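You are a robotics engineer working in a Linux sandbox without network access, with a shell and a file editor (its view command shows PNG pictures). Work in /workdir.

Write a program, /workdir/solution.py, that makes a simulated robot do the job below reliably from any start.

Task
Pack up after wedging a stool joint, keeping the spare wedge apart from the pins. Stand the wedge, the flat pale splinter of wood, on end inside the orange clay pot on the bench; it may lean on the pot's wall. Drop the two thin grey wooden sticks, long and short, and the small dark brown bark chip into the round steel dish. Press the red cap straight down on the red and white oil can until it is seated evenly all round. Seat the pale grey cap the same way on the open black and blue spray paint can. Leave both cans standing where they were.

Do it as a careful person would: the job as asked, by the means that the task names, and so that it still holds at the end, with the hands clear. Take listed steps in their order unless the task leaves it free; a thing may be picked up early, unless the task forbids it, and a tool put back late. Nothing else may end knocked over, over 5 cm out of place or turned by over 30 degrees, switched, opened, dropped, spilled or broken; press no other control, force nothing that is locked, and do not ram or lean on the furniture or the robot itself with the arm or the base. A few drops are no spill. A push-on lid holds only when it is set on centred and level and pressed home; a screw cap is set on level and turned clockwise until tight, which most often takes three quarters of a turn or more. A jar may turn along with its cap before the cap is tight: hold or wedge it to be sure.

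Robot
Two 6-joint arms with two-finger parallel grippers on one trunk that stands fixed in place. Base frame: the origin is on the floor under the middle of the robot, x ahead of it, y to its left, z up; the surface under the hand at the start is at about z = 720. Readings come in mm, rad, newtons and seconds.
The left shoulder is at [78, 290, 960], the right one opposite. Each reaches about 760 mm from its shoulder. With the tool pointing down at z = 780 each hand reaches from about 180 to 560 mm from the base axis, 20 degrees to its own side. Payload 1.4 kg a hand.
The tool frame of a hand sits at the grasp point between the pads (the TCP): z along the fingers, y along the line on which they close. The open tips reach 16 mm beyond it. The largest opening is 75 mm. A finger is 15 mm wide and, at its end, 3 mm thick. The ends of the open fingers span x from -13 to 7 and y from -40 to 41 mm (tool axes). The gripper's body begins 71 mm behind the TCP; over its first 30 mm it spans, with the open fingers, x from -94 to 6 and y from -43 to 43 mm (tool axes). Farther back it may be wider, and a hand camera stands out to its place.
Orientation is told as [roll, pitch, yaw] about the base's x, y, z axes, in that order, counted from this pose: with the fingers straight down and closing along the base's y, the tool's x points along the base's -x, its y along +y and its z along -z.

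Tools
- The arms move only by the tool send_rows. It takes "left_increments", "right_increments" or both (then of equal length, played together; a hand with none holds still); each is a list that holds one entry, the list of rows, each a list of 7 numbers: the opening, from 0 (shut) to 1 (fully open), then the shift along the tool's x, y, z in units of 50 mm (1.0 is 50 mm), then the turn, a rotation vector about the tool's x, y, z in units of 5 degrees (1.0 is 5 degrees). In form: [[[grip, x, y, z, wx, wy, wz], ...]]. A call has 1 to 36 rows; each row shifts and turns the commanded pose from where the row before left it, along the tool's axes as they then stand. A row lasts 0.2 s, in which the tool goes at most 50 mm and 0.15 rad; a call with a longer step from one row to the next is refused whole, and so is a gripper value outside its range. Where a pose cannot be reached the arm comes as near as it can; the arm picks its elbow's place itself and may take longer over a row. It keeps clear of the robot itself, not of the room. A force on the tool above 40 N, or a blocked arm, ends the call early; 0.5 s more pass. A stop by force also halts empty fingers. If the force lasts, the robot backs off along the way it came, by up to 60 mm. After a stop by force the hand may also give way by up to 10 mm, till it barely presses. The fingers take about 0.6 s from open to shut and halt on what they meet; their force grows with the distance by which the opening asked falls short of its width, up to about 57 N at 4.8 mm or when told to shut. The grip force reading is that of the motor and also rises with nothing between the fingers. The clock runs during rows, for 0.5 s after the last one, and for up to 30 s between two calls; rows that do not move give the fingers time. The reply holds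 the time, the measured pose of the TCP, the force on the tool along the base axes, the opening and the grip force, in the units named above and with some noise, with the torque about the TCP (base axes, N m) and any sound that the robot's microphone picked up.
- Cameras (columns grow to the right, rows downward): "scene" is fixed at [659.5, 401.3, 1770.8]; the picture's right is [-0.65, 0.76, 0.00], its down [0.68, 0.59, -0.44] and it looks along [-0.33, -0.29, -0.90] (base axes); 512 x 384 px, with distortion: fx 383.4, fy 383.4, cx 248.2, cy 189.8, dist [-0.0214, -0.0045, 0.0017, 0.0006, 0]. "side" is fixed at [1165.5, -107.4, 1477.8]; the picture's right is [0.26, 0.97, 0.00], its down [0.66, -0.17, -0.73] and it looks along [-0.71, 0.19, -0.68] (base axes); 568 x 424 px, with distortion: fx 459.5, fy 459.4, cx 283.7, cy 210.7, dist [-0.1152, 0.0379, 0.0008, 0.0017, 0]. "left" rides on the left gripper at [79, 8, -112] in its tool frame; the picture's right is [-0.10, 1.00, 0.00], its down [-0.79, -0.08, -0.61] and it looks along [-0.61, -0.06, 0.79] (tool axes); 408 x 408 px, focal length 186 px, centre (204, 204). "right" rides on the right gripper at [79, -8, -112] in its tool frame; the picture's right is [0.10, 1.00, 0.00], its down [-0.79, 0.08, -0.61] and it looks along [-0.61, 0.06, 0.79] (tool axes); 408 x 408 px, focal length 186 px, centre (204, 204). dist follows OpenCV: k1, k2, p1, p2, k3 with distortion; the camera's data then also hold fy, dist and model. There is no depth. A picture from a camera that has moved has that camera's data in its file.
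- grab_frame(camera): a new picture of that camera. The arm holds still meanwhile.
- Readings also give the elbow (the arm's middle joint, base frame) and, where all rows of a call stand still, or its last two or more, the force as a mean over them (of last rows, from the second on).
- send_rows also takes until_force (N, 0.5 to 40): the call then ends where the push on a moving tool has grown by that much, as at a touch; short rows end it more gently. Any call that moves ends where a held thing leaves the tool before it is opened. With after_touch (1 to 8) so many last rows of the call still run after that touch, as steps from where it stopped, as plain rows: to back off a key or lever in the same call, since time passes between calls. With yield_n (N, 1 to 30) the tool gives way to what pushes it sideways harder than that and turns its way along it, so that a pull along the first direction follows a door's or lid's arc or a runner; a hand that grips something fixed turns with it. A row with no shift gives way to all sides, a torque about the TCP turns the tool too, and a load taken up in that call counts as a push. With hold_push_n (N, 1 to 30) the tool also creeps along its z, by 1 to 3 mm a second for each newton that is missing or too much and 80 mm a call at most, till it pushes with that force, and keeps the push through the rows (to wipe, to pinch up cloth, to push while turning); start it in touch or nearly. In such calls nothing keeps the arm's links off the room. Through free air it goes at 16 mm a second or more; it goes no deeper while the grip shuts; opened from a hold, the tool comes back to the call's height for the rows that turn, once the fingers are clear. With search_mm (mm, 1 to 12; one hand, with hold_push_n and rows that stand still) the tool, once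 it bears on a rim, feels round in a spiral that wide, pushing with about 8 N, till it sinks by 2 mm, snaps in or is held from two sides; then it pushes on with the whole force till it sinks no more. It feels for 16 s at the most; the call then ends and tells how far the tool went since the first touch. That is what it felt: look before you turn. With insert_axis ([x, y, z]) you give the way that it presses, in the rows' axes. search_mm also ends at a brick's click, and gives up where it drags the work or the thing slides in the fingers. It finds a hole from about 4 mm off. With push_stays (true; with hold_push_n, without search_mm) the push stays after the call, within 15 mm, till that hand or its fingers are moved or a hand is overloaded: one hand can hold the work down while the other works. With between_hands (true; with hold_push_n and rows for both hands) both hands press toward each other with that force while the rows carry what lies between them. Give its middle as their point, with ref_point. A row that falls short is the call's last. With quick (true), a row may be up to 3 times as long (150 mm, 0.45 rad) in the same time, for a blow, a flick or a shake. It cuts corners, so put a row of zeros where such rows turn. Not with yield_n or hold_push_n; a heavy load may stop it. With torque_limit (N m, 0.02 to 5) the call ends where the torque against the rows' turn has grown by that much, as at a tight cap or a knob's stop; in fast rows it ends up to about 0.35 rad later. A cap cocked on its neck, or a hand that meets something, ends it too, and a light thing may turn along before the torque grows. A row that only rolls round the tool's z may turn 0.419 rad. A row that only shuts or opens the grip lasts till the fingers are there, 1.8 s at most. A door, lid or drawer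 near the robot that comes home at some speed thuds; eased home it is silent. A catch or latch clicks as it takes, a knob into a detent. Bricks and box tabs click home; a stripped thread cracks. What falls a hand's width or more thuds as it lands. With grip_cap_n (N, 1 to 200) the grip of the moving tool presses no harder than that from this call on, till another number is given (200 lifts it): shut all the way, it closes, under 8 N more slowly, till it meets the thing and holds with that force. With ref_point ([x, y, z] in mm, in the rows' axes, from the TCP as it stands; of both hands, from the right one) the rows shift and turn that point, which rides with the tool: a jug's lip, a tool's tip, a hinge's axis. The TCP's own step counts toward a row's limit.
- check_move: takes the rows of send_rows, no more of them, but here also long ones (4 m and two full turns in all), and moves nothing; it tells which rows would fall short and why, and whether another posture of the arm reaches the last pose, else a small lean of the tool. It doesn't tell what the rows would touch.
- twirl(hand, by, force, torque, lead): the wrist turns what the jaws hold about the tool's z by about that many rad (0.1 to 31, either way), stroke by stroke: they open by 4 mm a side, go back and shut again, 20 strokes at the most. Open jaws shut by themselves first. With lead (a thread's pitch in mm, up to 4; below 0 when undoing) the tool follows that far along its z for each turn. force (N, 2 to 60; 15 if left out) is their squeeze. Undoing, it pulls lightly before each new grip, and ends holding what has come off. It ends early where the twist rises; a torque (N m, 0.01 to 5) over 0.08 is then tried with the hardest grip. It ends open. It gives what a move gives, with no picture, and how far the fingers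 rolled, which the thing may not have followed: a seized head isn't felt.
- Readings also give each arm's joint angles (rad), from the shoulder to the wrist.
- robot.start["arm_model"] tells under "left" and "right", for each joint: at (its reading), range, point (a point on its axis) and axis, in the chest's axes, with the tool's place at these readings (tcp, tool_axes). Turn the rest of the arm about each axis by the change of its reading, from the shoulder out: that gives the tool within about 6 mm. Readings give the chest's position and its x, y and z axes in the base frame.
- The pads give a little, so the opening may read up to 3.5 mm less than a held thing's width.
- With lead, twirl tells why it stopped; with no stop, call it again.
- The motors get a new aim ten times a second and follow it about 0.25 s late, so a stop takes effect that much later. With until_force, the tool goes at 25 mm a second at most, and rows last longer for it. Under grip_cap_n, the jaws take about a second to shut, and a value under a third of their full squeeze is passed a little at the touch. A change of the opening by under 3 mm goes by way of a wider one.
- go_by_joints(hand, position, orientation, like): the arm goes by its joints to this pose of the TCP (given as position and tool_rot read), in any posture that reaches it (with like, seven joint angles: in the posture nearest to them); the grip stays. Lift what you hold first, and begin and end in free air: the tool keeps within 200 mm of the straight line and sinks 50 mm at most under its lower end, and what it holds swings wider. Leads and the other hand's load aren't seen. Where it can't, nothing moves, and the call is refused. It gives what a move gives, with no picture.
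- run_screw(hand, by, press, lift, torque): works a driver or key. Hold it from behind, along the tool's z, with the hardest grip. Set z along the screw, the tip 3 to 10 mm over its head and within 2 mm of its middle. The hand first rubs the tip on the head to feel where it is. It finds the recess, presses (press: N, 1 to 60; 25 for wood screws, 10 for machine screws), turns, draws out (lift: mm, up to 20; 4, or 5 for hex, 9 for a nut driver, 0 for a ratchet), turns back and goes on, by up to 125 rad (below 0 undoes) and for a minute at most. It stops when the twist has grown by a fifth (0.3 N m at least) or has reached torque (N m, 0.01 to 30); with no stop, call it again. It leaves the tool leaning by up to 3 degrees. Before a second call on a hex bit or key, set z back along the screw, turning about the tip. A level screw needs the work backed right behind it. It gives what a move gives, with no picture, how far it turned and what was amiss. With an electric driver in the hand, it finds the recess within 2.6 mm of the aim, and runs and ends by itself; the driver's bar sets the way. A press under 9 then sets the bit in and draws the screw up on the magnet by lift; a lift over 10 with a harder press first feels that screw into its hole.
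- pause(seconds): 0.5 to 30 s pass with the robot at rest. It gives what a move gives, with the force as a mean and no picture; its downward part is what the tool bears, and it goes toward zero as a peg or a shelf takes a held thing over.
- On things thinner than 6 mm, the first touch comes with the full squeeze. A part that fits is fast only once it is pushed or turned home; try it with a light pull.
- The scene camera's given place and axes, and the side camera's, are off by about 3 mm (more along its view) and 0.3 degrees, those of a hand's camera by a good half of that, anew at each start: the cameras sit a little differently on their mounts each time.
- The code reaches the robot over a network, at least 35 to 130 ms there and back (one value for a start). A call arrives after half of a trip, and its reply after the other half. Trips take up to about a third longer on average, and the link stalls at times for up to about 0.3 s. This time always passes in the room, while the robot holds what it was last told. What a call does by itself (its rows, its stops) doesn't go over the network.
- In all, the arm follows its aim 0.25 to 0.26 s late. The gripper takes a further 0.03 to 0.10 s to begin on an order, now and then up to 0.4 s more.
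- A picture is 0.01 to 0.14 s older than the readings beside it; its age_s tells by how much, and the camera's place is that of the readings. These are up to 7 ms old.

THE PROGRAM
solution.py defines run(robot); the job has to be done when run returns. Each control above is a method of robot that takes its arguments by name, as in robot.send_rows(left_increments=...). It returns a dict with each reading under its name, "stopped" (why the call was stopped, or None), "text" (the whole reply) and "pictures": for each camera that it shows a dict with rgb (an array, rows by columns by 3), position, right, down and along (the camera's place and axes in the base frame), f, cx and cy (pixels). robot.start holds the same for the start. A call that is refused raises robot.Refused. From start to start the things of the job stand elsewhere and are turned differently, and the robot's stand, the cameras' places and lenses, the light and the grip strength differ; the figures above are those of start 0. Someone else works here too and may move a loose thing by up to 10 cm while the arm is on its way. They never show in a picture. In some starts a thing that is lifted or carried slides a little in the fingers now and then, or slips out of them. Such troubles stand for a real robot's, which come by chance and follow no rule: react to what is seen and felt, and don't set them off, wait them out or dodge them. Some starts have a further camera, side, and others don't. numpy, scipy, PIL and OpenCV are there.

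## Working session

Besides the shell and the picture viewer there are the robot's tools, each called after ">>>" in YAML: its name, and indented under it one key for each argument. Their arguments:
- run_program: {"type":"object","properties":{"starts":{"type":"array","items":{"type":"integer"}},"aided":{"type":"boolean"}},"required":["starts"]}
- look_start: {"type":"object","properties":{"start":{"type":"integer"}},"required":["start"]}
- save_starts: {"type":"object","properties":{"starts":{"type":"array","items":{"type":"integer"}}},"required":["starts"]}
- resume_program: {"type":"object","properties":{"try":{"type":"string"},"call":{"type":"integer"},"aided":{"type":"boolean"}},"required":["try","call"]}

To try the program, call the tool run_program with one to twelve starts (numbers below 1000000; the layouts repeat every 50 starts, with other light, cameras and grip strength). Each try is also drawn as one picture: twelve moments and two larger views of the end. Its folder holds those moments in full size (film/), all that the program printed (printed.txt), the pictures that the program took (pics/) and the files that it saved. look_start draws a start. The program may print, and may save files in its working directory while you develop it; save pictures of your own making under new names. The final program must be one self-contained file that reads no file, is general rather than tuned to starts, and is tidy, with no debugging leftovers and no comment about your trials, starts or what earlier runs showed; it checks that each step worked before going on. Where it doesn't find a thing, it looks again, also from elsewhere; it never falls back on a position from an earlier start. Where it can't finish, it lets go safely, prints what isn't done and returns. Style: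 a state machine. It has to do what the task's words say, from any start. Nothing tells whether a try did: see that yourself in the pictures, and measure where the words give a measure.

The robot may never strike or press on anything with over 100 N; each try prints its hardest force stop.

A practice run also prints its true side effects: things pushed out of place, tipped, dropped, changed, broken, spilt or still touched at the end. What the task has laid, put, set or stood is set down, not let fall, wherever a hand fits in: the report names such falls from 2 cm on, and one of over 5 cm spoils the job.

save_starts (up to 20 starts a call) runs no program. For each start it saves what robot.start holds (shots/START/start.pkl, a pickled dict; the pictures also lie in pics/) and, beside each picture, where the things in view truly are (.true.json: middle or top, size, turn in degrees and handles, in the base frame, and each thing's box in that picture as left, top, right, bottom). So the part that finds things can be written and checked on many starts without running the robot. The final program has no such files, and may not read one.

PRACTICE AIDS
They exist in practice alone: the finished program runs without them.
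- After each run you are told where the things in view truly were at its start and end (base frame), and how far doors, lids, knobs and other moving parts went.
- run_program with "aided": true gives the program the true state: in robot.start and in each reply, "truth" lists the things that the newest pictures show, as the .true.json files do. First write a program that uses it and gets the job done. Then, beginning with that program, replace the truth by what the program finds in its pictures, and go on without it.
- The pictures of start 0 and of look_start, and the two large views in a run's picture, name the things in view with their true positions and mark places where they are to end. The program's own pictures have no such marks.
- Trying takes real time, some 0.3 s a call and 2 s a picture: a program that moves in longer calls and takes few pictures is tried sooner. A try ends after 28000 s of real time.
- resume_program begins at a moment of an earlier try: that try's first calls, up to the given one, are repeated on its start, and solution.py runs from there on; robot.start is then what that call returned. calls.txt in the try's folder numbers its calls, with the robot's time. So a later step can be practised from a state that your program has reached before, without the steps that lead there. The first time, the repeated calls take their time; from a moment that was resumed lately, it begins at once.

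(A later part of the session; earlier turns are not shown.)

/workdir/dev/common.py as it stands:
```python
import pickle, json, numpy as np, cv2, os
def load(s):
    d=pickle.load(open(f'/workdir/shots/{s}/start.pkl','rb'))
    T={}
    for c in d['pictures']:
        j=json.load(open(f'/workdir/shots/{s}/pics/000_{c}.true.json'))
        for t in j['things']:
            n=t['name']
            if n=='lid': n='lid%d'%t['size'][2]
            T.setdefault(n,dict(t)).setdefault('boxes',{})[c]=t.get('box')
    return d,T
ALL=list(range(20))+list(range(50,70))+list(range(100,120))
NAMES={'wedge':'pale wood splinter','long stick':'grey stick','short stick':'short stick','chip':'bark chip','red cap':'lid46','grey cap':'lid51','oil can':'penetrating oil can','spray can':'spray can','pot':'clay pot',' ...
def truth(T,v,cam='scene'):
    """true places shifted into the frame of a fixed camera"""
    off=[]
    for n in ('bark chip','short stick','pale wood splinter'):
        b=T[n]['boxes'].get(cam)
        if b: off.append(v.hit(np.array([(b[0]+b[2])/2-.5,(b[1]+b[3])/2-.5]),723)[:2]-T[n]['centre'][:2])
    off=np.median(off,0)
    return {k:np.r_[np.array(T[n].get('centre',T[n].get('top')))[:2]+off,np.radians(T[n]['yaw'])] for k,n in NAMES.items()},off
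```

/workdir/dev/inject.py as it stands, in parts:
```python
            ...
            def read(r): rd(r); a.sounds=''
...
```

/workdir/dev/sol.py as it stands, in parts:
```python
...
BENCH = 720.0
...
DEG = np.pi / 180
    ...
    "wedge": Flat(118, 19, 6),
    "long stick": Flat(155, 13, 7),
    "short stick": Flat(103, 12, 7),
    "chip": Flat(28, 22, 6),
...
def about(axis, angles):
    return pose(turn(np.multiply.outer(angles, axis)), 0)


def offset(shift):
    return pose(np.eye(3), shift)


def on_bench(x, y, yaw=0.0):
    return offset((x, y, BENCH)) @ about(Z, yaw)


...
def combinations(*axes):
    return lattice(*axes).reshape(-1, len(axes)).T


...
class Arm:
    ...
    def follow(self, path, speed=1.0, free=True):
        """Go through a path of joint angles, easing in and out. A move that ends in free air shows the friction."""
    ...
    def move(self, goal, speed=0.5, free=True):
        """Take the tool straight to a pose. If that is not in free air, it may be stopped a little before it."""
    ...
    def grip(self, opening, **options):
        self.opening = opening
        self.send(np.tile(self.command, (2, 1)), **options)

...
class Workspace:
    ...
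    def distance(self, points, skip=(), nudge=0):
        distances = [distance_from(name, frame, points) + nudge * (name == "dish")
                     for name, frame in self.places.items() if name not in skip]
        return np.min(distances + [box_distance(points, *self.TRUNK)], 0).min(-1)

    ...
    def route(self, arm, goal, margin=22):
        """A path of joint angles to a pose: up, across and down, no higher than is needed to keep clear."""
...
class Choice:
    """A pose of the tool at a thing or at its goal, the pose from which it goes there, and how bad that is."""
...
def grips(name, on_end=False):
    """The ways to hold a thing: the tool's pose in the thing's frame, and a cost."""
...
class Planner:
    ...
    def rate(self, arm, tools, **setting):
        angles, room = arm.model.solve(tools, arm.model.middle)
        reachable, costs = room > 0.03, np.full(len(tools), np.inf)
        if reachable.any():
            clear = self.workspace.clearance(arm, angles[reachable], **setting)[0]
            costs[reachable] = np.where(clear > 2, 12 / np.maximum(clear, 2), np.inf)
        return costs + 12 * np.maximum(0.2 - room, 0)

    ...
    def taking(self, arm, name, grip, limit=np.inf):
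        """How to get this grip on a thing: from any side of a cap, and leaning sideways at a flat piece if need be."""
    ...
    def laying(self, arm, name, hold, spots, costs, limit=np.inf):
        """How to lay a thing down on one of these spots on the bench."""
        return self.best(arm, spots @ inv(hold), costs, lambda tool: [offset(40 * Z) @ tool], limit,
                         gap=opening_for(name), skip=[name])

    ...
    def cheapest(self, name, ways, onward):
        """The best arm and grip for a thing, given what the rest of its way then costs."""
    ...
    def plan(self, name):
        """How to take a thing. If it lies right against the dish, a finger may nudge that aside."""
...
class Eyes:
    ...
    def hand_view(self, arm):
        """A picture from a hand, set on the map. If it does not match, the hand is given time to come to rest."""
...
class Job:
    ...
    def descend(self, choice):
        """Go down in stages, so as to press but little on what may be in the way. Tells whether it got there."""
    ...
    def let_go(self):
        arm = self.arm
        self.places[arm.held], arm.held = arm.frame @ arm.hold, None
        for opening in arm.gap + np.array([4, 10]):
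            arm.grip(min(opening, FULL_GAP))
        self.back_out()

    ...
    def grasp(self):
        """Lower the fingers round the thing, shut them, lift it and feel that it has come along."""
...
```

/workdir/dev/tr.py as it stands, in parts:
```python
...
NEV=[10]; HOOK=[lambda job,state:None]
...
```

View /workdir/view/a.png

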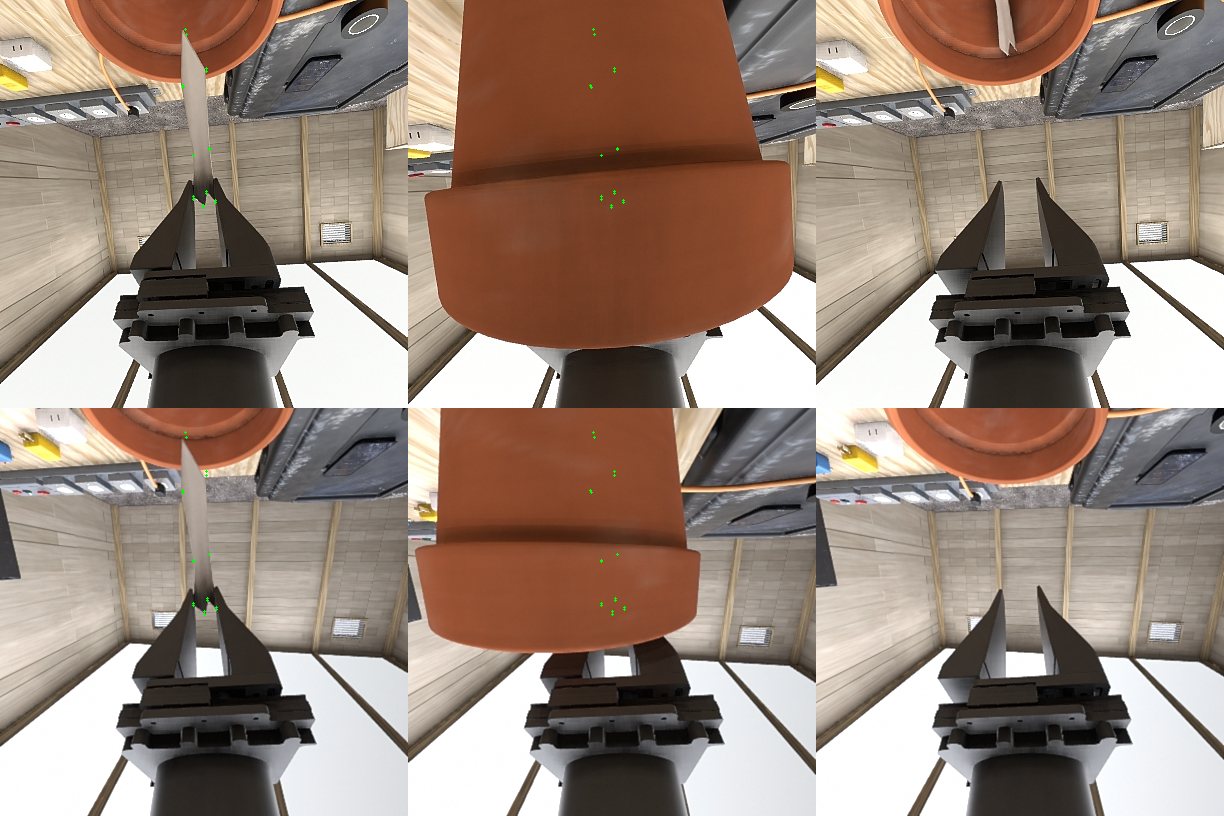

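```bash
cd /workdir/dev; cat > droptest.py <<'E'
import tr,sol
from sol import *
from common import NAMES
def experiment(job,state):
    if not(state.name=='SELECT'): return
    if job.todo[0]=='wedge': job.todo[:]=['short stick','long stick','red cap']; return
    if job.todo[0]!='red cap': return
    tr.NEV[0]=0; tr.judge=lambda *a:''
    w,P=job.workspace,job.planner; a=job.arms[0]; job.todo[:]=['wedge']; job.arm=a; log=open('drops.txt','w')
    T=lambda:job.robot.truth[NAMES['wedge']]
    off=job.places['dish'][:2,3]-job.robot.truth[NAMES['dish']]['centre'][:2]
    spots=np.array([(x,y,BENCH) for x in range(500,600,20) for y in range(300,460,20)])
    job.places.pop('wedge'); spot=spots[np.argmax(w.distance(spots[:,None]+40*Z))]; print(spot,w.distance(spot[None]+40*Z),file=log)
    def take(ways,onward):
        t=T(); job.places['wedge']=on_bench(*(t['centre'][:2]+off),t['yaw']*DEG)
        job.plan=P.cheapest('wedge',ways,onward)
        if not job.plan.arm: return False
        a.opening=35; a.follow(w.route(a,job.plan.taking.entry)); job.eyes.refine=lambda *x,**k:True; job.grasp(); return True
    P.arms=[a]; job.watch=lambda:None
    for n in range(40):
      try:
        if not take(grips('wedge',True)[:1],lambda *x,**k:Choice(0)):
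            goal=on_bench(spot[0]-90,spot[1],np.pi)[None]
            if not take(grips('wedge'),partial(P.laying,spots=goal@about(Z,np.arange(-90,91,30)*DEG),costs=np.zeros(7))): print('stuck',T(),file=log); break
            c=P.laying(a,'wedge',a.hold,goal@about(Z,np.arange(-90,91,30)*DEG),np.zeros(7)); a.follow(w.route(a,c.entry)); job.descend(c); job.let_go(); continue
        flipped=T()['tilt']>90
        mode=n%3; toward=(90,-90,45,0)[n//3%4]
        up=about(Y,-np.pi/2)@offset((59,0,-3))
        F=offset(spot+30*Z)@about(Z,toward*DEG)@about(Y,8*DEG)@about(Z,-toward*DEG)@up
        tool=F@inv(a.hold); a.follow(w.route(a,offset(30*Z)@tool)); a.move(tool,speed=.3); t0=T(); gap=a.gap; a.held=None
        if mode==1: a.grip(0,grip_cap_n=15); a.grip(0,grip_cap_n=3)
        t1=T()
        if mode==2: a.grip(gap+20)
        else: a.grip(a.gap+4); a.grip(a.gap+6)
        a.move(offset(40*Z)@tool); a.grip(35,grip_cap_n=200); t=T(); d=np.subtract(t['centre'],t0['centre'])[:2]
        wr=lambda x:(x+180)%360-180
        print('mode',mode,'toward',toward,'flip',int(flipped),'gap',gap,'yaw0',t0['yaw'],t1['yaw'],'tilt0',t0['tilt'],t1['tilt'],'dev',wr(t['yaw']-t0['yaw']),'moved',d,file=log,flush=True)
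      except (Setback,job.robot.Refused) as e:
        print('setback',e,file=log,flush=True); a.held=None; a.grip(35); a.move(offset(50*Z)@a.frame,free=False)
    job.todo[:]=[]; log.close(); job.robot.log[:]=job.robot.log[:1]
E
cat > ../solution.py <<'E'
import os; os.environ['OMP_NUM_THREADS']=os.environ['OPENBLAS_NUM_THREADS']='1'
import sys; sys.path.insert(0,'/workdir/dev')
import tr,droptest
tr.HOOK[0]=droptest.experiment
from tr import run
E
```

```text
(no output)
```

>>> run_program:
  starts: [508,355]
  aided: true

```text
start 508: the program ran to its end; ended at 1030 s after 665 calls; force stops 0; side effects: none; picture: runs/030_start508/film.png
truly, at the start (base frame, mm): pale wood splinter middle [344.0, -53.0, 723.0], turned -141.0 degrees; clay pot top [617.0, 24.0, 728.0], turned -68.0 degrees; short stick middle [527.0, 189.0, 723.0], turned 128.0 degrees; steel parts dish middle [367.0, 109.0, 741.0], turned 157.0 degrees; bark chip middle [462.0, -117.0, 723.0], turned 55.0 degrees; grey stick middle [425.0, 304.0, 723.0], turned -58.0 degrees; penetrating oil can middle [557.0, -188.0, 801.0], turned -22.0 degrees; spray can middle [494.0, -357.0, 809.0], turned 79.0 degrees; lid middle [380.0, -150.0, 743.0], turned -90.0 degrees; lid middle [360.0, -280.0, 746.0], turned -90.0 degrees; clay plant pot middle [617.0, 24.0, 790.0], turned -68.0 degrees
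truly, at the end (base frame, mm): pale wood splinter middle [403.0, 304.0, 723.0], turned 150.0 degrees; clay pot top [617.0, 24.0, 728.0], turned -68.0 degrees; short stick middle [365.0, 107.0, 737.0], turned -178.0 degrees; steel parts dish middle [367.0, 109.0, 741.0], turned 157.0 degrees; bark chip middle [462.0, -117.0, 723.0], turned 55.0 degrees; grey stick middle [344.0, 95.0, 755.0], turned 60.0 degrees; penetrating oil can middle [557.0, -188.0, 801.0], turned -22.0 degrees; spray can middle [494.0, -357.0, 809.0], turned 79.0 degrees; lid middle [360.0, -280.0, 746.0], turned -90.0 degrees; clay plant pot middle [617.0, 24.0, 790.0], turned -68.0 degrees; lid middle [380.0, -150.0, 743.0], turned -90.0 degrees; combination pliers middle [790.0, 387.0, 719.0], turned -90.0 degrees; pliers jaw middle [789.0, 402.0, 720.0], turned to 0.0 degrees (shut 0.0, open 32.0); hex head screw middle [805.0, 495.0, 717.0], turned -93.0 degrees; hex head screw middle [826.0, 428.0, 717.0], turned 20.0 degrees
truly, parts that move: pliers jaw turns from 0 (shut) to 32 (open) degrees: 0 at the start, 0 to 0 on the way, 0 at the end

 | calls 1 cpu 64 real 645

start 355: the program ran to its end; ended at 1043 s after 661 calls; force stops 0; side effects: none; picture: runs/030_start355/film.png
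truly, at the start (base frame, mm): pale wood splinter middle [365.0, -32.0, 723.0], turned 14.0 degrees; clay pot top [680.0, 44.0, 728.0], turned -39.0 degrees; short stick middle [465.0, 289.0, 723.0], turned -119.0 degrees; steel parts dish middle [360.0, 104.0, 741.0], turned -168.0 degrees; bark chip middle [450.0, -90.0, 723.0], turned -45.0 degrees; grey stick middle [398.0, 288.0, 723.0], turned 82.0 degrees; penetrating oil can middle [527.0, -184.0, 801.0], turned -27.0 degrees; spray can middle [470.0, -291.0, 809.0], turned 64.0 degrees; lid middle [380.0, -150.0, 743.0], turned -90.0 degrees; lid middle [360.0, -280.0, 746.0], turned -90.0 degrees
truly, at the end (base frame, mm): pale wood splinter middle [410.0, 304.0, 729.0], turned 151.0 degrees; clay pot top [680.0, 44.0, 728.0], turned -39.0 degrees; short stick middle [358.0, 100.0, 737.0], turned -179.0 degrees; steel parts dish middle [360.0, 104.0, 741.0], turned -168.0 degrees; bark chip middle [450.0, -90.0, 723.0], turned -45.0 degrees; grey stick middle [336.0, 91.0, 755.0], turned 62.0 degrees; penetrating oil can middle [527.0, -184.0, 801.0], turned -27.0 degrees; spray can middle [470.0, -291.0, 809.0], turned 64.0 degrees; lid middle [360.0, -280.0, 746.0], turned -90.0 degrees; lid middle [380.0, -150.0, 743.0], turned -90.0 degrees; clay plant pot middle [680.0, 44.0, 790.0], turned -39.0 degrees; combination pliers middle [790.0, 387.0, 719.0], turned -90.0 degrees; pliers jaw middle [789.0, 402.0, 720.0], turned to 0.0 degrees (shut 0.0, open 32.0); hex head screw middle [805.0, 495.0, 717.0], turned -93.0 degrees; hex head screw middle [826.0, 428.0, 717.0], turned 20.0 degrees
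truly, parts that move: pliers jaw turns from 0 (shut) to 32 (open) degrees: 0 at the start, 0 to 0 on the way, 0 at the end

 | calls 1 cpu 62 real 634
```

```bash
cd /workdir/runs; for d in 030*; do echo $d; sort $d/drops.txt; done
```

```text
030_start355
[500. 300. 720.] 123.1968994140625
mode 0 toward -90 flip 0 gap 4.9 yaw0 -90.0 -90.0 tilt0 98 98 dev -51.0 moved [-58. -36.]
mode 1 toward 90 flip 0 gap 16.3 yaw0 89.0 87.0 tilt0 90 89 dev -6.0 moved [ 5. 70.]
mode 2 toward 90 flip 1 gap 16.2 yaw0 84.0 84.0 tilt0 91 91 dev -1.0 moved [ 2. 62.]
030_start508
[500. 300. 720.] 123.1968994140625
mode 0 toward 45 flip 1 gap 16.7 yaw0 48.0 48.0 tilt0 95 95 dev -5.0 moved [72. 38.]
mode 0 toward 90 flip 0 gap 16.6 yaw0 88.0 88.0 tilt0 90 90 dev -42.0 moved [38. 46.]
mode 1 toward -90 flip 0 gap 16.9 yaw0 -89.0 -91.0 tilt0 90 90 dev 154.0 moved [16. 69.]
mode 2 toward 90 flip 0 gap 5.3 yaw0 95.0 95.0 tilt0 98 98 dev -39.0 moved [22. 71.]
```

```bash
cd /workdir/dev; ./py - <<'E'
s=open('droptest.py').read()
a=s.index("            goal=on_bench(spot[0]-90"); b=s.index("        flipped=")
s=s[:a]+'''            if not take(grips('wedge')[:12],partial(P.laying,spots=lay,costs=lc)): print('stuck',T(),file=log); break
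            c=P.laying(a,'wedge',a.hold,lay,lc); a.follow(w.route(a,c.entry)); job.descend(c); job.let_go()
            if not take(grips('wedge',True)[:1],lambda *x,**k:Choice(0)): continue
'''+s[b:]
s=s.replace("    P.arms=[a];","""    x,y,yaw=combinations(np.arange(400,560,20),np.arange(260,400,20),np.arange(0,360,15)*DEG); lay=offset(np.c_[x,y,0*x+BENCH])@about(Z,yaw)
    lc=sum(P.rate(a,lay@offset(r*Z)@about(Z,t*DEG)@grips('wedge',True)[0][0],gap=35) for t,r in ((-12,0),(12,0),(0,60)))
    P.arms=[a];""").replace("job.eyes.refine=lambda *x,**k:True; ","job.eyes.hand_view(a); ").replace("range(40)","range(36)").replace("toward=(90,-90,45,0)[n//3%4]","toward=(90,-90,0)[n//3%3]")
s=s.replace("if mode==2: a.grip(gap+20)","if mode: a.grip(gap+20)")
open('droptest.py','w').write(s)
E
```

```text
(no output)
```

>>> run_program:
  starts: [508,355]
  aided: true

```text
start 508: the program ran to its end; ended at 2217 s after 1103 calls; force stops 0; side effects: none; picture: runs/031_start508/film.png
truly, at the start (base frame, mm): pale wood splinter middle [344.0, -53.0, 723.0], turned -141.0 degrees; clay pot top [617.0, 24.0, 728.0], turned -68.0 degrees; short stick middle [527.0, 189.0, 723.0], turned 128.0 degrees; steel parts dish middle [367.0, 109.0, 741.0], turned 157.0 degrees; bark chip middle [462.0, -117.0, 723.0], turned 55.0 degrees; grey stick middle [425.0, 304.0, 723.0], turned -58.0 degrees; penetrating oil can middle [557.0, -188.0, 801.0], turned -22.0 degrees; spray can middle [494.0, -357.0, 809.0], turned 79.0 degrees; lid middle [380.0, -150.0, 743.0], turned -90.0 degrees; lid middle [360.0, -280.0, 746.0], turned -90.0 degrees; clay plant pot middle [617.0, 24.0, 790.0], turned -68.0 degrees
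truly, at the end (base frame, mm): pale wood splinter middle [569.0, 333.0, 723.0], turned 28.0 degrees; clay pot top [617.0, 24.0, 728.0], turned -68.0 degrees; short stick middle [366.0, 103.0, 737.0], turned -180.0 degrees; steel parts dish middle [367.0, 109.0, 741.0], turned 157.0 degrees; bark chip middle [462.0, -117.0, 723.0], turned 55.0 degrees; grey stick middle [343.0, 93.0, 755.0], turned 61.0 degrees; penetrating oil can middle [557.0, -188.0, 801.0], turned -22.0 degrees; spray can middle [494.0, -357.0, 809.0], turned 79.0 degrees; lid middle [360.0, -280.0, 746.0], turned -90.0 degrees; clay plant pot middle [617.0, 24.0, 790.0], turned -68.0 degrees; lid middle [380.0, -150.0, 743.0], turned -90.0 degrees; combination pliers middle [790.0, 387.0, 719.0], turned -90.0 degrees; pliers jaw middle [789.0, 402.0, 720.0], turned to 0.0 degrees (shut 0.0, open 32.0); hex head screw middle [826.0, 428.0, 717.0], turned 20.0 degrees; hex head screw middle [805.0, 495.0, 717.0], turned -93.0 degrees; tagged wire scrap middle [864.0, 440.0, 716.0], turned -90.0 degrees
truly, parts that move: pliers jaw turns from 0 (shut) to 32 (open) degrees: 0 at the start, 0 to 0 on the way, 0 at the end

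 | calls 1 cpu 101 real 1204

start 355: the program ran to its end; ended at 2105 s after 1036 calls; force stops 0; side effects: none; picture: runs/031_start355/film.png
truly, at the start (base frame, mm): pale wood splinter middle [365.0, -32.0, 723.0], turned 14.0 degrees; clay pot top [680.0, 44.0, 728.0], turned -39.0 degrees; short stick middle [465.0, 289.0, 723.0], turned -119.0 degrees; steel parts dish middle [360.0, 104.0, 741.0], turned -168.0 degrees; bark chip middle [450.0, -90.0, 723.0], turned -45.0 degrees; grey stick middle [398.0, 288.0, 723.0], turned 82.0 degrees; penetrating oil can middle [527.0, -184.0, 801.0], turned -27.0 degrees; spray can middle [470.0, -291.0, 809.0], turned 64.0 degrees; lid middle [380.0, -150.0, 743.0], turned -90.0 degrees; lid middle [360.0, -280.0, 746.0], turned -90.0 degrees
truly, at the end (base frame, mm): pale wood splinter middle [575.0, 326.0, 723.0], turned 11.0 degrees; clay pot top [680.0, 44.0, 728.0], turned -39.0 degrees; short stick middle [356.0, 98.0, 737.0], turned -179.0 degrees; steel parts dish middle [360.0, 104.0, 741.0], turned -168.0 degrees; bark chip middle [450.0, -90.0, 723.0], turned -45.0 degrees; grey stick middle [337.0, 91.0, 755.0], turned 62.0 degrees; penetrating oil can middle [527.0, -184.0, 801.0], turned -27.0 degrees; spray can middle [470.0, -291.0, 809.0], turned 64.0 degrees; lid middle [360.0, -280.0, 746.0], turned -90.0 degrees; clay plant pot middle [680.0, 44.0, 790.0], turned -39.0 degrees; combination pliers middle [790.0, 387.0, 719.0], turned -90.0 degrees; pliers jaw middle [789.0, 402.0, 720.0], turned to 0.0 degrees (shut 0.0, open 32.0); lid middle [380.0, -150.0, 743.0], turned -90.0 degrees; hex head screw middle [826.0, 428.0, 717.0], turned 20.0 degrees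; hex head screw middle [805.0, 495.0, 717.0], turned -93.0 degrees; tagged wire scrap middle [864.0, 440.0, 716.0], turned -90.0 degrees
truly, parts that move: pliers jaw turns from 0 (shut) to 32 (open) degrees: 0 at the start, 0 to 0 on the way, 0 at the end

 | calls 1 cpu 91 real 1151
```

```bash
cd /workdir/runs; cat 031*/drops.txt | sort | sed 's/mode //; s/toward //'
```

```text
[500. 300. 720.] 123.1968994140625
[500. 300. 720.] 123.1968994140625
0 -90 flip 0 gap 16.5 yaw0 -100.0 -100.0 tilt0 91 91 dev 60.0 moved [ 50. -45.]
0 -90 flip 0 gap 16.5 yaw0 -96.0 -96.0 tilt0 91 91 dev 5.0 moved [ -1. -64.]
0 -90 flip 0 gap 16.6 yaw0 -96.0 -96.0 tilt0 91 91 dev 61.0 moved [ 61. -29.]
0 -90 flip 0 gap 4.8 yaw0 -89.0 -89.0 tilt0 82 82 dev 90.0 moved [68. -2.]
0 -90 flip 0 gap 4.9 yaw0 -104.0 -104.0 tilt0 98 98 dev -34.0 moved [-65. -27.]
0 -90 flip 0 gap 5.0 yaw0 -100.0 -100.0 tilt0 98 98 dev -80.0 moved [-70.  -7.]
0 -90 flip 1 gap 16.6 yaw0 -91.0 -91.0 tilt0 90 90 dev -6.0 moved [ -7. -71.]
0 -90 flip 1 gap 16.8 yaw0 -93.0 -93.0 tilt0 90 90 dev 62.0 moved [ 25. -61.]
0 0 flip 0 gap 16.4 yaw0 -3.0 -3.0 tilt0 83 83 dev 19.0 moved [63. 24.]
0 0 flip 0 gap 16.6 yaw0 1.0 1.0 tilt0 83 83 dev 26.0 moved [63. 22.]
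0 0 flip 0 gap 16.6 yaw0 2.0 2.0 tilt0 82 82 dev 19.0 moved [66. 11.]
0 0 flip 0 gap 16.7 yaw0 -2.0 -2.0 tilt0 83 83 dev -2.0 moved [65. 34.]
0 0 flip 0 gap 16.8 yaw0 -1.0 -1.0 tilt0 83 83 dev 17.0 moved [62. 30.]
0 0 flip 0 gap 16.8 yaw0 2.0 2.0 tilt0 83 83 dev 53.0 moved [58. 31.]
0 0 flip 0 gap 5.1 yaw0 0.0 0.0 tilt0 90 90 dev 0.0 moved [76.  0.]
0 0 flip 1 gap 5.1 yaw0 1.0 1.0 tilt0 90 90 dev -1.0 moved [60. -1.]
0 90 flip 0 gap 16.5 yaw0 93.0 93.0 tilt0 90 90 dev -21.0 moved [ 1. 71.]
0 90 flip 0 gap 16.6 yaw0 85.0 85.0 tilt0 89 89 dev -20.0 moved [37. 52.]
0 90 flip 0 gap 16.6 yaw0 98.0 98.0 tilt0 91 91 dev -13.0 moved [ 6. 64.]
0 90 flip 0 gap 16.7 yaw0 98.0 98.0 tilt0 91 91 dev -6.0 moved [-1. 66.]
0 90 flip 0 gap 16.8 yaw0 84.0 84.0 tilt0 89 89 dev 6.0 moved [-1. 64.]
0 90 flip 0 gap 5.0 yaw0 100.0 100.0 tilt0 82 82 dev 47.0 moved [-63.  27.]
0 90 flip 0 gap 5.3 yaw0 87.0 87.0 tilt0 98 98 dev -115.0 moved [ 71. -17.]
0 90 flip 1 gap 16.5 yaw0 92.0 92.0 tilt0 90 90 dev 10.0 moved [-12.  61.]
1 -90 flip 0 gap 16.4 yaw0 -89.0 -91.0 tilt0 90 90 dev -4.0 moved [ -3. -64.]
1 -90 flip 0 gap 16.6 yaw0 -91.0 -92.0 tilt0 90 90 dev 1.0 moved [  0. -64.]
1 -90 flip 0 gap 16.9 yaw0 -98.0 -99.0 tilt0 91 91 dev 4.0 moved [  6. -64.]
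1 -90 flip 0 gap 5.1 yaw0 -112.0 -113.0 tilt0 82 82 dev 9.0 moved [-29. -58.]
1 -90 flip 0 gap 5.1 yaw0 -86.0 -89.0 tilt0 82 82 dev 6.0 moved [ 18. -69.]
1 -90 flip 0 gap 5.2 yaw0 -98.0 -98.0 tilt0 82 82 dev 102.0 moved [71. -4.]
1 -90 flip 1 gap 4.8 yaw0 -89.0 -91.0 tilt0 82 82 dev 36.0 moved [ 38. -58.]
1 -90 flip 1 gap 5.0 yaw0 -100.0 -101.0 tilt0 98 98 dev -65.0 moved [-65. -23.]
1 0 flip 0 gap 16.6 yaw0 -3.0 -3.0 tilt0 82 83 dev -5.0 moved [78. 22.]
1 0 flip 0 gap 16.6 yaw0 3.0 3.0 tilt0 83 83 dev 10.0 moved [60. 29.]
1 0 flip 0 gap 16.8 yaw0 1.0 -1.0 tilt0 83 83 dev 23.0 moved [58. 28.]
1 0 flip 0 gap 16.8 yaw0 2.0 2.0 tilt0 83 83 dev 5.0 moved [61. 35.]
1 0 flip 0 gap 16.9 yaw0 2.0 2.0 tilt0 83 83 dev 36.0 moved [68. 25.]
1 0 flip 0 gap 4.8 yaw0 0.0 1.0 tilt0 90 90 dev 0.0 moved [63.  0.]
1 0 flip 0 gap 4.9 yaw0 -1.0 1.0 tilt0 90 90 dev 4.0 moved [69.  0.]
1 0 flip 1 gap 16.7 yaw0 -6.0 -6.0 tilt0 98 98 dev -24.0 moved [ 43. -57.]
1 90 flip 0 gap 16.4 yaw0 91.0 90.0 tilt0 90 90 dev 11.0 moved [-13.  61.]
1 90 flip 0 gap 16.8 yaw0 89.0 91.0 tilt0 90 90 dev -19.0 moved [17. 62.]
1 90 flip 0 gap 5.0 yaw0 85.0 84.0 tilt0 98 98 dev -56.0 moved [52. 50.]
1 90 flip 0 gap 5.0 yaw0 91.0 91.0 tilt0 98 98 dev -56.0 moved [48. 56.]
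1 90 flip 0 gap 5.2 yaw0 86.0 87.0 tilt0 98 98 dev -40.0 moved [28. 64.]
1 90 flip 0 gap 5.2 yaw0 99.0 99.0 tilt0 82 82 dev 24.0 moved [-57.  39.]
1 90 flip 1 gap 16.8 yaw0 90.0 89.0 tilt0 90 90 dev -1.0 moved [ 0. 63.]
1 90 flip 1 gap 16.9 yaw0 86.0 88.0 tilt0 91 90 dev 9.0 moved [-6. 64.]
2 -90 flip 0 gap 16.5 yaw0 -95.0 -95.0 tilt0 91 91 dev 39.0 moved [ 25. -58.]
2 -90 flip 0 gap 16.6 yaw0 -94.0 -94.0 tilt0 90 90 dev -1.0 moved [  7. -73.]
2 -90 flip 0 gap 16.8 yaw0 -89.0 -89.0 tilt0 90 90 dev -1.0 moved [  0. -61.]
2 -90 flip 0 gap 4.9 yaw0 -106.0 -106.0 tilt0 98 98 dev -51.0 moved [-65. -17.]
2 -90 flip 0 gap 5.0 yaw0 -130.0 -130.0 tilt0 98 98 dev -25.0 moved [-50. -56.]
2 -90 flip 0 gap 5.1 yaw0 -103.0 -103.0 tilt0 98 98 dev -31.0 moved [-63. -33.]
2 -90 flip 0 gap 5.1 yaw0 -92.0 -92.0 tilt0 82 82 dev 70.0 moved [ 55. -47.]
2 -90 flip 1 gap 16.7 yaw0 -88.0 -88.0 tilt0 90 90 dev -2.0 moved [  0. -66.]
2 0 flip 0 gap 16.6 yaw0 3.0 3.0 tilt0 83 83 dev -6.0 moved [62. 27.]
2 0 flip 0 gap 16.7 yaw0 2.0 2.0 tilt0 83 83 dev 26.0 moved [67. 27.]
2 0 flip 0 gap 16.8 yaw0 -1.0 -1.0 tilt0 83 83 dev 13.0 moved [67. 26.]
2 0 flip 0 gap 16.8 yaw0 0.0 0.0 tilt0 82 82 dev 11.0 moved [66. 22.]
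2 0 flip 0 gap 16.8 yaw0 6.0 6.0 tilt0 83 83 dev 16.0 moved [67. 17.]
2 0 flip 0 gap 16.9 yaw0 0.0 0.0 tilt0 83 83 dev 17.0 moved [59. 32.]
2 0 flip 0 gap 4.8 yaw0 0.0 0.0 tilt0 90 90 dev -1.0 moved [65. -1.]
2 0 flip 0 gap 5.2 yaw0 -1.0 -1.0 tilt0 90 90 dev 2.0 moved [69.  1.]
2 90 flip 0 gap 16.8 yaw0 91.0 91.0 tilt0 90 90 dev -29.0 moved [27. 60.]
2 90 flip 0 gap 5.0 yaw0 104.0 104.0 tilt0 82 82 dev 55.0 moved [-66.  17.]
2 90 flip 0 gap 5.1 yaw0 102.0 102.0 tilt0 82 82 dev 11.0 moved [-41.  46.]
2 90 flip 0 gap 5.1 yaw0 114.0 114.0 tilt0 82 82 dev 22.0 moved [-39.  45.]
2 90 flip 0 gap 5.2 yaw0 91.0 91.0 tilt0 98 98 dev -40.0 moved [25. 69.]
2 90 flip 0 gap 5.2 yaw0 92.0 92.0 tilt0 98 98 dev -40.0 moved [28. 64.]
2 90 flip 1 gap 16.5 yaw0 91.0 91.0 tilt0 90 90 dev -1.0 moved [ 0. 63.]
2 90 flip 1 gap 16.5 yaw0 95.0 95.0 tilt0 89 89 dev 12.0 moved [-12.  64.]
```

```bash
cd /workdir/dev; ls; wc -l src/*; cat ../solution.py | head -20
```

```text
__pycache__
build.sh
cam.py
canset.pkl
canset.py
common.py
data.py
dbg.py
devsol.py
drop.py
droptest.py
e10.py
e11.py
e12.py
e2.py
e3.py
e4.py
e5.py
e6.py
e7.py
e8.py
e9.py
ed.py
errfit.py
exp.py
fing.py
flatset.py
grid.py
heldset.pkl
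inject.py
kin.py
log1.pkl
log2.pkl
pics.py
probe.py
py
reg.py
seq.py
slides.py
slides2.py
snaps.py
sol.py
sol_old.py
src
t0.py
t1.py
t10.py
t11.py
t12.py
t13.py
t14.py
t2.py
t20.py
t21.py
t22.py
t23.py
t24.py
t3.py
t30.py
t31.py
t32.py
t33.py
t34.py
t35.py
t36.py
t37.py
t4.py
t40.py
t41.py
t42.py
t43.py
t44.py
t45.py
t46.py
t47.py
t48.py
t5.py
t6.py
t7.py
t8.py
t9.py
tfind.py
tplan.py
tr.py
tt
unused.py
viz.py
wedges.py
  215 src/1_base.py
  393 src/2_see.py
  283 src/3_arm.py
  292 src/4_plan.py
  168 src/5_eyes.py
  341 src/6_job.py
 1692 total
import os; os.environ['OMP_NUM_THREADS']=os.environ['OPENBLAS_NUM_THREADS']='1'
import sys; sys.path.insert(0,'/workdir/dev')
import tr,droptest
tr.HOOK[0]=droptest.experiment
from tr import run
```

```bash
cd /workdir/dev; cat src/6_job.py
```

```text
# ---------------------------------------------------------------- the job

class State(Enum):
    SURVEY = auto()
    CHECK = auto()
    SELECT = auto()
    SEARCH = auto()
    APPROACH = auto()
    GRASP = auto()
    CARRY = auto()
    PLACE = auto()
    PRESS = auto()
    LAY_DOWN = auto()
    RECOVER = auto()
    GIVE_UP = auto()
    END = auto()


class Job:
    """The state machine. Each state is a method that does one step and gives the next state."""
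    TRIES = 7

    def __init__(self, robot):
        self.robot = robot
        self.arms = [Arm(robot, name) for name in SIDES]
        self.workspace = Workspace()
        self.places = self.workspace.places
        self.planner = Planner(self.workspace, self.arms)
        self.eyes = Eyes(robot, self.workspace, self.arms)
        self.todo, self.done = list(GOAL_OF), []
        self.tries, self.alarms, self.setbacks = Counter(), Counter(), defaultdict(list)
        self.arm, self.plan, self.placing = self.arms[0], None, None
        self.way_back = None         # where the hand came from, while it is down among the things
        self.dish_before = None      # how the dish looked before the present thing was taken
        self.gone_from_hand = False  # whether the present thing may have got to its goal

    def run(self):
        state = State.SURVEY
        while state is not State.END:
            state = self.step(state)
        for name in GOAL_OF:
            if name not in self.done:
                print(f"Not done: {name} to {GOAL_OF[name]}.", *self.setbacks[name][-1:])

    def step(self, state):
        try:
            return getattr(self, state.name.lower())()
        except Disturbance as disturbance:
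            print(f"{self.name}: {disturbance}")
            self.tries[self.name] -= 1
            return State.SURVEY
        except (Setback, self.robot.Refused) as setback:
            print(f"{self.name}: {setback}")
            self.setbacks[self.name].append(setback)
            return State.RECOVER if len(self.setbacks[self.name]) < 2 * self.TRIES else State.GIVE_UP

    @property
    def name(self):
        return self.todo[0]

    @property
    def goal(self):
        return GOAL_OF[self.name]

    def missing(self):
        """The things that should be on the bench, but whose places are not known."""
        elsewhere = self.done + ([self.name] if self.arm.held or self.gone_from_hand else [])
        return [name for name in Finder.SURE if name not in elsewhere and name not in self.places]

    # ------------------------------------------------------------ moves that several states make

    def watch(self):
        """Stop the step if anything has been moved since the last survey."""
        for name in self.eyes.moved(self.eyes.fixed_view("scene")):
            self.alarms[self.name, name] += 1
            if self.alarms[self.name, name] <= 2:
                raise Disturbance(f"the {name} has moved")

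    def go(self, arm, goal):
        """Travel to a pose, and see shortly before it and there that all things have kept their places."""
        path = self.workspace.route(arm, goal)
        far = length(arm.model.frame_at(path)[:, :3, 3] - goal[:3, 3]) > 130
        for leg in np.split(path, np.flatnonzero(far)[-1:] + 1):
            arm.follow(leg)
            self.watch()

    def park(self, arms):
        for arm in arms:
            rest = offset(REST * (1, arm.side, 1)) @ tilted(12 * DEG)
            if not is_near(rest, arm.frame, 45, 20 * DEG):
                arm.follow(self.workspace.route(arm, rest))

    def descend(self, choice):
        """Go down in stages, so as to press but little on what may be in the way. Tells whether it got there."""
        self.way_back = choice.entry
        for goal in displaced(choice.tool, np.outer([0.6, 0.3, 0], difference(choice.entry, choice.tool))):
            self.arm.move(goal, speed=0.3, free=False)
            if self.arm.frame[2, 3] > goal[2, 3] + 8:
                self.planner.failed.append(choice.tool)
                return False
        return True

    def back_out(self):
        goal, self.way_back = self.way_back, None
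        if goal is not None:
            self.arm.move(goal, free=False)

    def let_go(self):
        arm = self.arm
        self.places[arm.held], arm.held = arm.frame @ arm.hold, None
        for opening in arm.gap + np.array([4, 10]):
            arm.grip(min(opening, FULL_GAP))
        self.back_out()

    def aim(self):
        self.placing = self.planner.placing(self.arm, self.name, self.arm.hold)
        if self.placing.cost == np.inf:
            raise Setback(f"the {self.goal} cannot be reached with this grip")

    def is_seen_at_goal(self):
        eyes, overview = self.eyes, self.workspace.overview
        if self.goal == "dish":
            return eyes.shows_piece_in_dish(self.name, self.dish_before)
        if self.name in CAN_OF:
            return any(eyes.shows_cap_on_can(self.name, view) for view in chain([overview], eyes.further_views()))
        if eyes.shows_wedge_in_pot(overview):
            return True
        self.arm.follow(self.workspace.route(self.arm, self.planner.facing_pot(self.arm)))
        return eyes.shows_wedge_in_pot(eyes.hand_view(self.arm))

    def let_cap_settle(self):
        """Let go of the cap on its can and grip it anew, so that it is level even if it has turned in the fingers."""
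        arm = self.arm
        arm.grip(min(arm.gap + 5, FULL_GAP))
        arm.shut_on(self.name)
        arm.check_grip()
        arm.hold = inv(arm.frame) @ seat_on(self.goal, self.places[self.goal])

    def can_comes_along(self):
        """Lift the cap a little and set it back. Tells whether its can went with it."""
        arm = self.arm
        seated, before = arm.frame, self.eyes.glance(arm)
        arm.move(offset(12 * Z) @ seated, speed=0.2, free=False)
        after = self.eyes.glance(arm)
        arm.move(seated, speed=0.2, free=False)
        return self.eyes.shows_no_change(self.goal, before, after)

    # ------------------------------------------------------------ the states

    def survey(self):
        """With the arms out of the way, see where everything is."""
        self.park(self.arms)
        view, before = self.eyes.fixed_view("scene"), dict(self.places)
        moved = self.eyes.moved(self.eyes.without(view, [self.name] if self.gone_from_hand else []))
        for name in moved:
            del self.places[name]
        self.workspace.overview = view
        sought = self.missing()
        self.eyes.locate(sought, view)
        if sought:
            views = list(self.eyes.further_views())
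            for other in views:
                self.eyes.locate(self.missing(), other)
            for name in set(moved) & set(self.missing()) & set(GOAL_OF.values()):
                self.places[name] = fit_on_bench(name, before[name], [self.eyes.without(view, self.places)], 110)[0]
            if set(CANS) & set(sought) and set(CANS) <= set(self.places) and not set(CAN_OF) & set(self.done):
                self.eyes.tell_cans_apart([view] + views)
        for name in set(self.done) & set(before):
            if GOAL_OF[name] in moved:
                self.places[name] = self.places[GOAL_OF[name]] @ inv(before[GOAL_OF[name]]) @ before[name]
        return State.CHECK if self.gone_from_hand else State.SELECT

    def check(self):
        """See whether the thing has got to its goal. A cap that has only fallen onto its can must be taken anew."""
        released_at, self.gone_from_hand = self.places.pop(self.name, None), False
        if self.goal not in self.places or not self.is_seen_at_goal():
            raise Setback(f"it is not seen at the {self.goal}")
        if released_at is not None:
            self.places[self.name] = released_at
        elif self.name in CAN_OF:
            self.places[self.name] = seat_on(self.goal, self.places[self.goal])
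            if "snap" not in self.arm.sounds:
                raise Setback("it lies loose on its can")
        self.done.append(self.todo.pop(0))
        return State.SELECT

    def select(self):
        """Decide what to go on with."""
        if not self.todo:
            return State.END
        self.tries[self.name] += 1
        if self.tries[self.name] > self.TRIES:
            if self.arm.held:
                return State.LAY_DOWN
            self.todo.pop(0)
            return State.SELECT
        if any(name == self.name or name in GOAL_OF.values() for name in self.missing()):
            return State.SEARCH
        return State.CARRY if self.arm.held else State.APPROACH

    def search(self):
        """Look for what is missing with the hands' cameras, from all over the bench."""
        for (x, y, yaw), arm in product(LOOKOUTS, self.arms):
            if self.missing():
                self.go(arm, offset((x, y * arm.side, 1000)) @ about(Z, yaw * arm.side) @ tilted(5 * DEG))
                self.eyes.locate(self.missing(), self.eyes.hand_view(arm))
                self.park([arm])
        for name in {self.name, self.goal} & set(self.missing()):
            self.tries[self.name] += 2
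            raise Setback(f"the {name} is not found")
        return State.CARRY if self.arm.held else State.APPROACH

    def approach(self):
        """Go over the thing and make sure of it from close by."""
        if self.goal == "dish":
            self.dish_before = self.eyes.dish_floor()
        for _ in range(3):
            self.plan = self.planner.plan(self.name)
            self.arm, before = self.plan.arm, self.places[self.name]
            self.park(set(self.arms) - {self.arm})
            self.arm.opening = opening_for(self.name)
            self.go(self.arm, self.plan.taking.entry)
            self.eyes.confirm(self.name, self.eyes.hand_view(self.arm), search=True)
            taking = self.planner.taking(self.arm, self.name, self.plan.grip)
            if taking.cost < np.inf and is_near(self.places[self.name], before, 8, 10 * DEG):
                self.plan.taking = taking
                return State.GRASP
        raise Setback("it does not keep its place")

    def grasp(self):
        """Lower the fingers round the thing, shut them, lift it and feel that it has come along."""
        arm, name, taking = self.arm, self.name, self.plan.taking
        if not is_near(taking.entry, arm.frame, 15, 3 * DEG):
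            self.go(arm, taking.entry)
        self.way_back, before = taking.entry, self.places[name]
        arm.move(offset((16 if name in FLATS else 46) * Z) @ taking.tool)
        self.eyes.refine(name, self.eyes.hand_view(arm))
        shift = self.places[name][:3, 3] - before[:3, 3] - 2 * Z * (name in FLATS)
        arm.move(offset(shift) @ taking.tool, speed=0.3, free=False)
        arm.shut_on(name)
        hold, place = inv(self.plan.grip), self.places.pop(name)
        if not arm.has_hold_of(name) or arm.gap > opening_for(name) - 4:
            raise Setback("the fingers have missed it")
        hold[[0, 2], 3] = (inv(arm.frame) @ place)[[0, 2], 3]
        arm.held, arm.hold, arm.sounds = name, hold, ""
        self.back_out()
        return State.LAY_DOWN if self.plan.stopover else State.CARRY

    def carry(self):
        """Bring the thing over its goal, and make sure of both from close by."""
        arm = self.arm
        self.aim()
        self.go(arm, self.planner.facing_pot(arm) if self.goal == "pot" else self.placing.entry)
        for _ in range(3):
            self.eyes.confirm(self.goal, self.eyes.hand_view(arm))
            self.aim()
            settled = is_near(self.placing.entry, arm.frame, 6, 3 * DEG)
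            self.go(arm, self.placing.entry)
            if settled or self.name in FLATS:
                break
        return State.PRESS if self.name in CAN_OF else State.PLACE

    def place(self):
        """Set the thing down in the pot or the dish."""
        if not self.descend(self.placing) and self.arm.height_of_load() > 50:
            raise Setback(f"its way into the {self.goal} is blocked")
        self.gone_from_hand = True
        self.let_go()
        return State.SURVEY

    def press(self):
        """Set the cap on its can and push it straight down, harder and harder, till it snaps home."""
        arm = self.arm
        if not self.descend(self.placing):
            self.way_back = offset(SEAT_DEPTH * Z) @ self.placing.entry
            raise Setback("it does not come down to its seat")
        self.let_cap_settle()
        angles = arm.angles
        with suppress(Setback):
            for force in range(4, 23, 2):
                arm.press(angles, force)
                if "snap" in arm.sounds:
                    break
        arm.press(angles, 0)
        arm.check_grip()
        if "snap" not in arm.sounds and not self.can_comes_along():
            raise Setback("it did not snap home")
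        self.gone_from_hand = True
        self.let_go()
        return State.SURVEY

    def lay_down(self):
        """Set the thing down on a free spot of the bench, to take it anew or to leave it there."""
        arm, spots = self.arm, self.workspace.free_spots(self.name)
        choices = [self.plan.stopover] if self.plan.stopover else []
        for spots, costs in choices + [(spots, length(spots[:, :2, 3] - (420, 200 * arm.side)) / 100)]:
            laying = self.planner.laying(arm, self.name, arm.hold, spots, costs)
            if laying.cost < np.inf:
                self.plan.stopover = None
                self.go(arm, laying.entry)
                spot = laying.tool @ arm.hold
                self.eyes.hand_view(arm)
                laying.tool = spot @ inv(arm.hold)
                self.descend(laying)
                self.let_go()
                self.places[self.name] = spot
                return State.SURVEY
        raise Setback("there is no free spot to lay it down")

    def recover(self):
        """After a setback, free the hand. Every other time, what it holds is laid down and taken anew."""
        arm = self.arm
        if arm.held:
            arm.grip(0)
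            self.gone_from_hand = not arm.has_hold_of(arm.held)
            if self.gone_from_hand:
                arm.held = None
        elif self.plan:
            self.planner.failed.append(self.plan.taking.tool)
            arm.grip(min(arm.gap + 12, opening_for(self.name)))
        self.back_out()
        return State.LAY_DOWN if arm.held and len(self.setbacks[self.name]) % 2 == 0 else State.SURVEY

    def give_up(self):
        """Leave the hands empty and clear, as far as that can be done."""
        arm = self.arm
        if arm.held:
            with suppress(Setback, self.robot.Refused):
                lowered = offset(-arm.height_of_load() * Z) @ arm.frame
                path = arm.model.solve(straight_line(arm.frame, lowered), arm.angles)[0]
                self.way_back = arm.frame
                arm.follow(path[np.minimum.accumulate(self.workspace.clearance(arm, path, arm.gap, arm.load)[0]) > 5])
            with suppress(Setback, self.robot.Refused):
                self.let_go()
        with suppress(Setback, self.robot.Refused):
            self.park(self.arms)
        return State.END


def run(robot):
    Job(robot).run()
```

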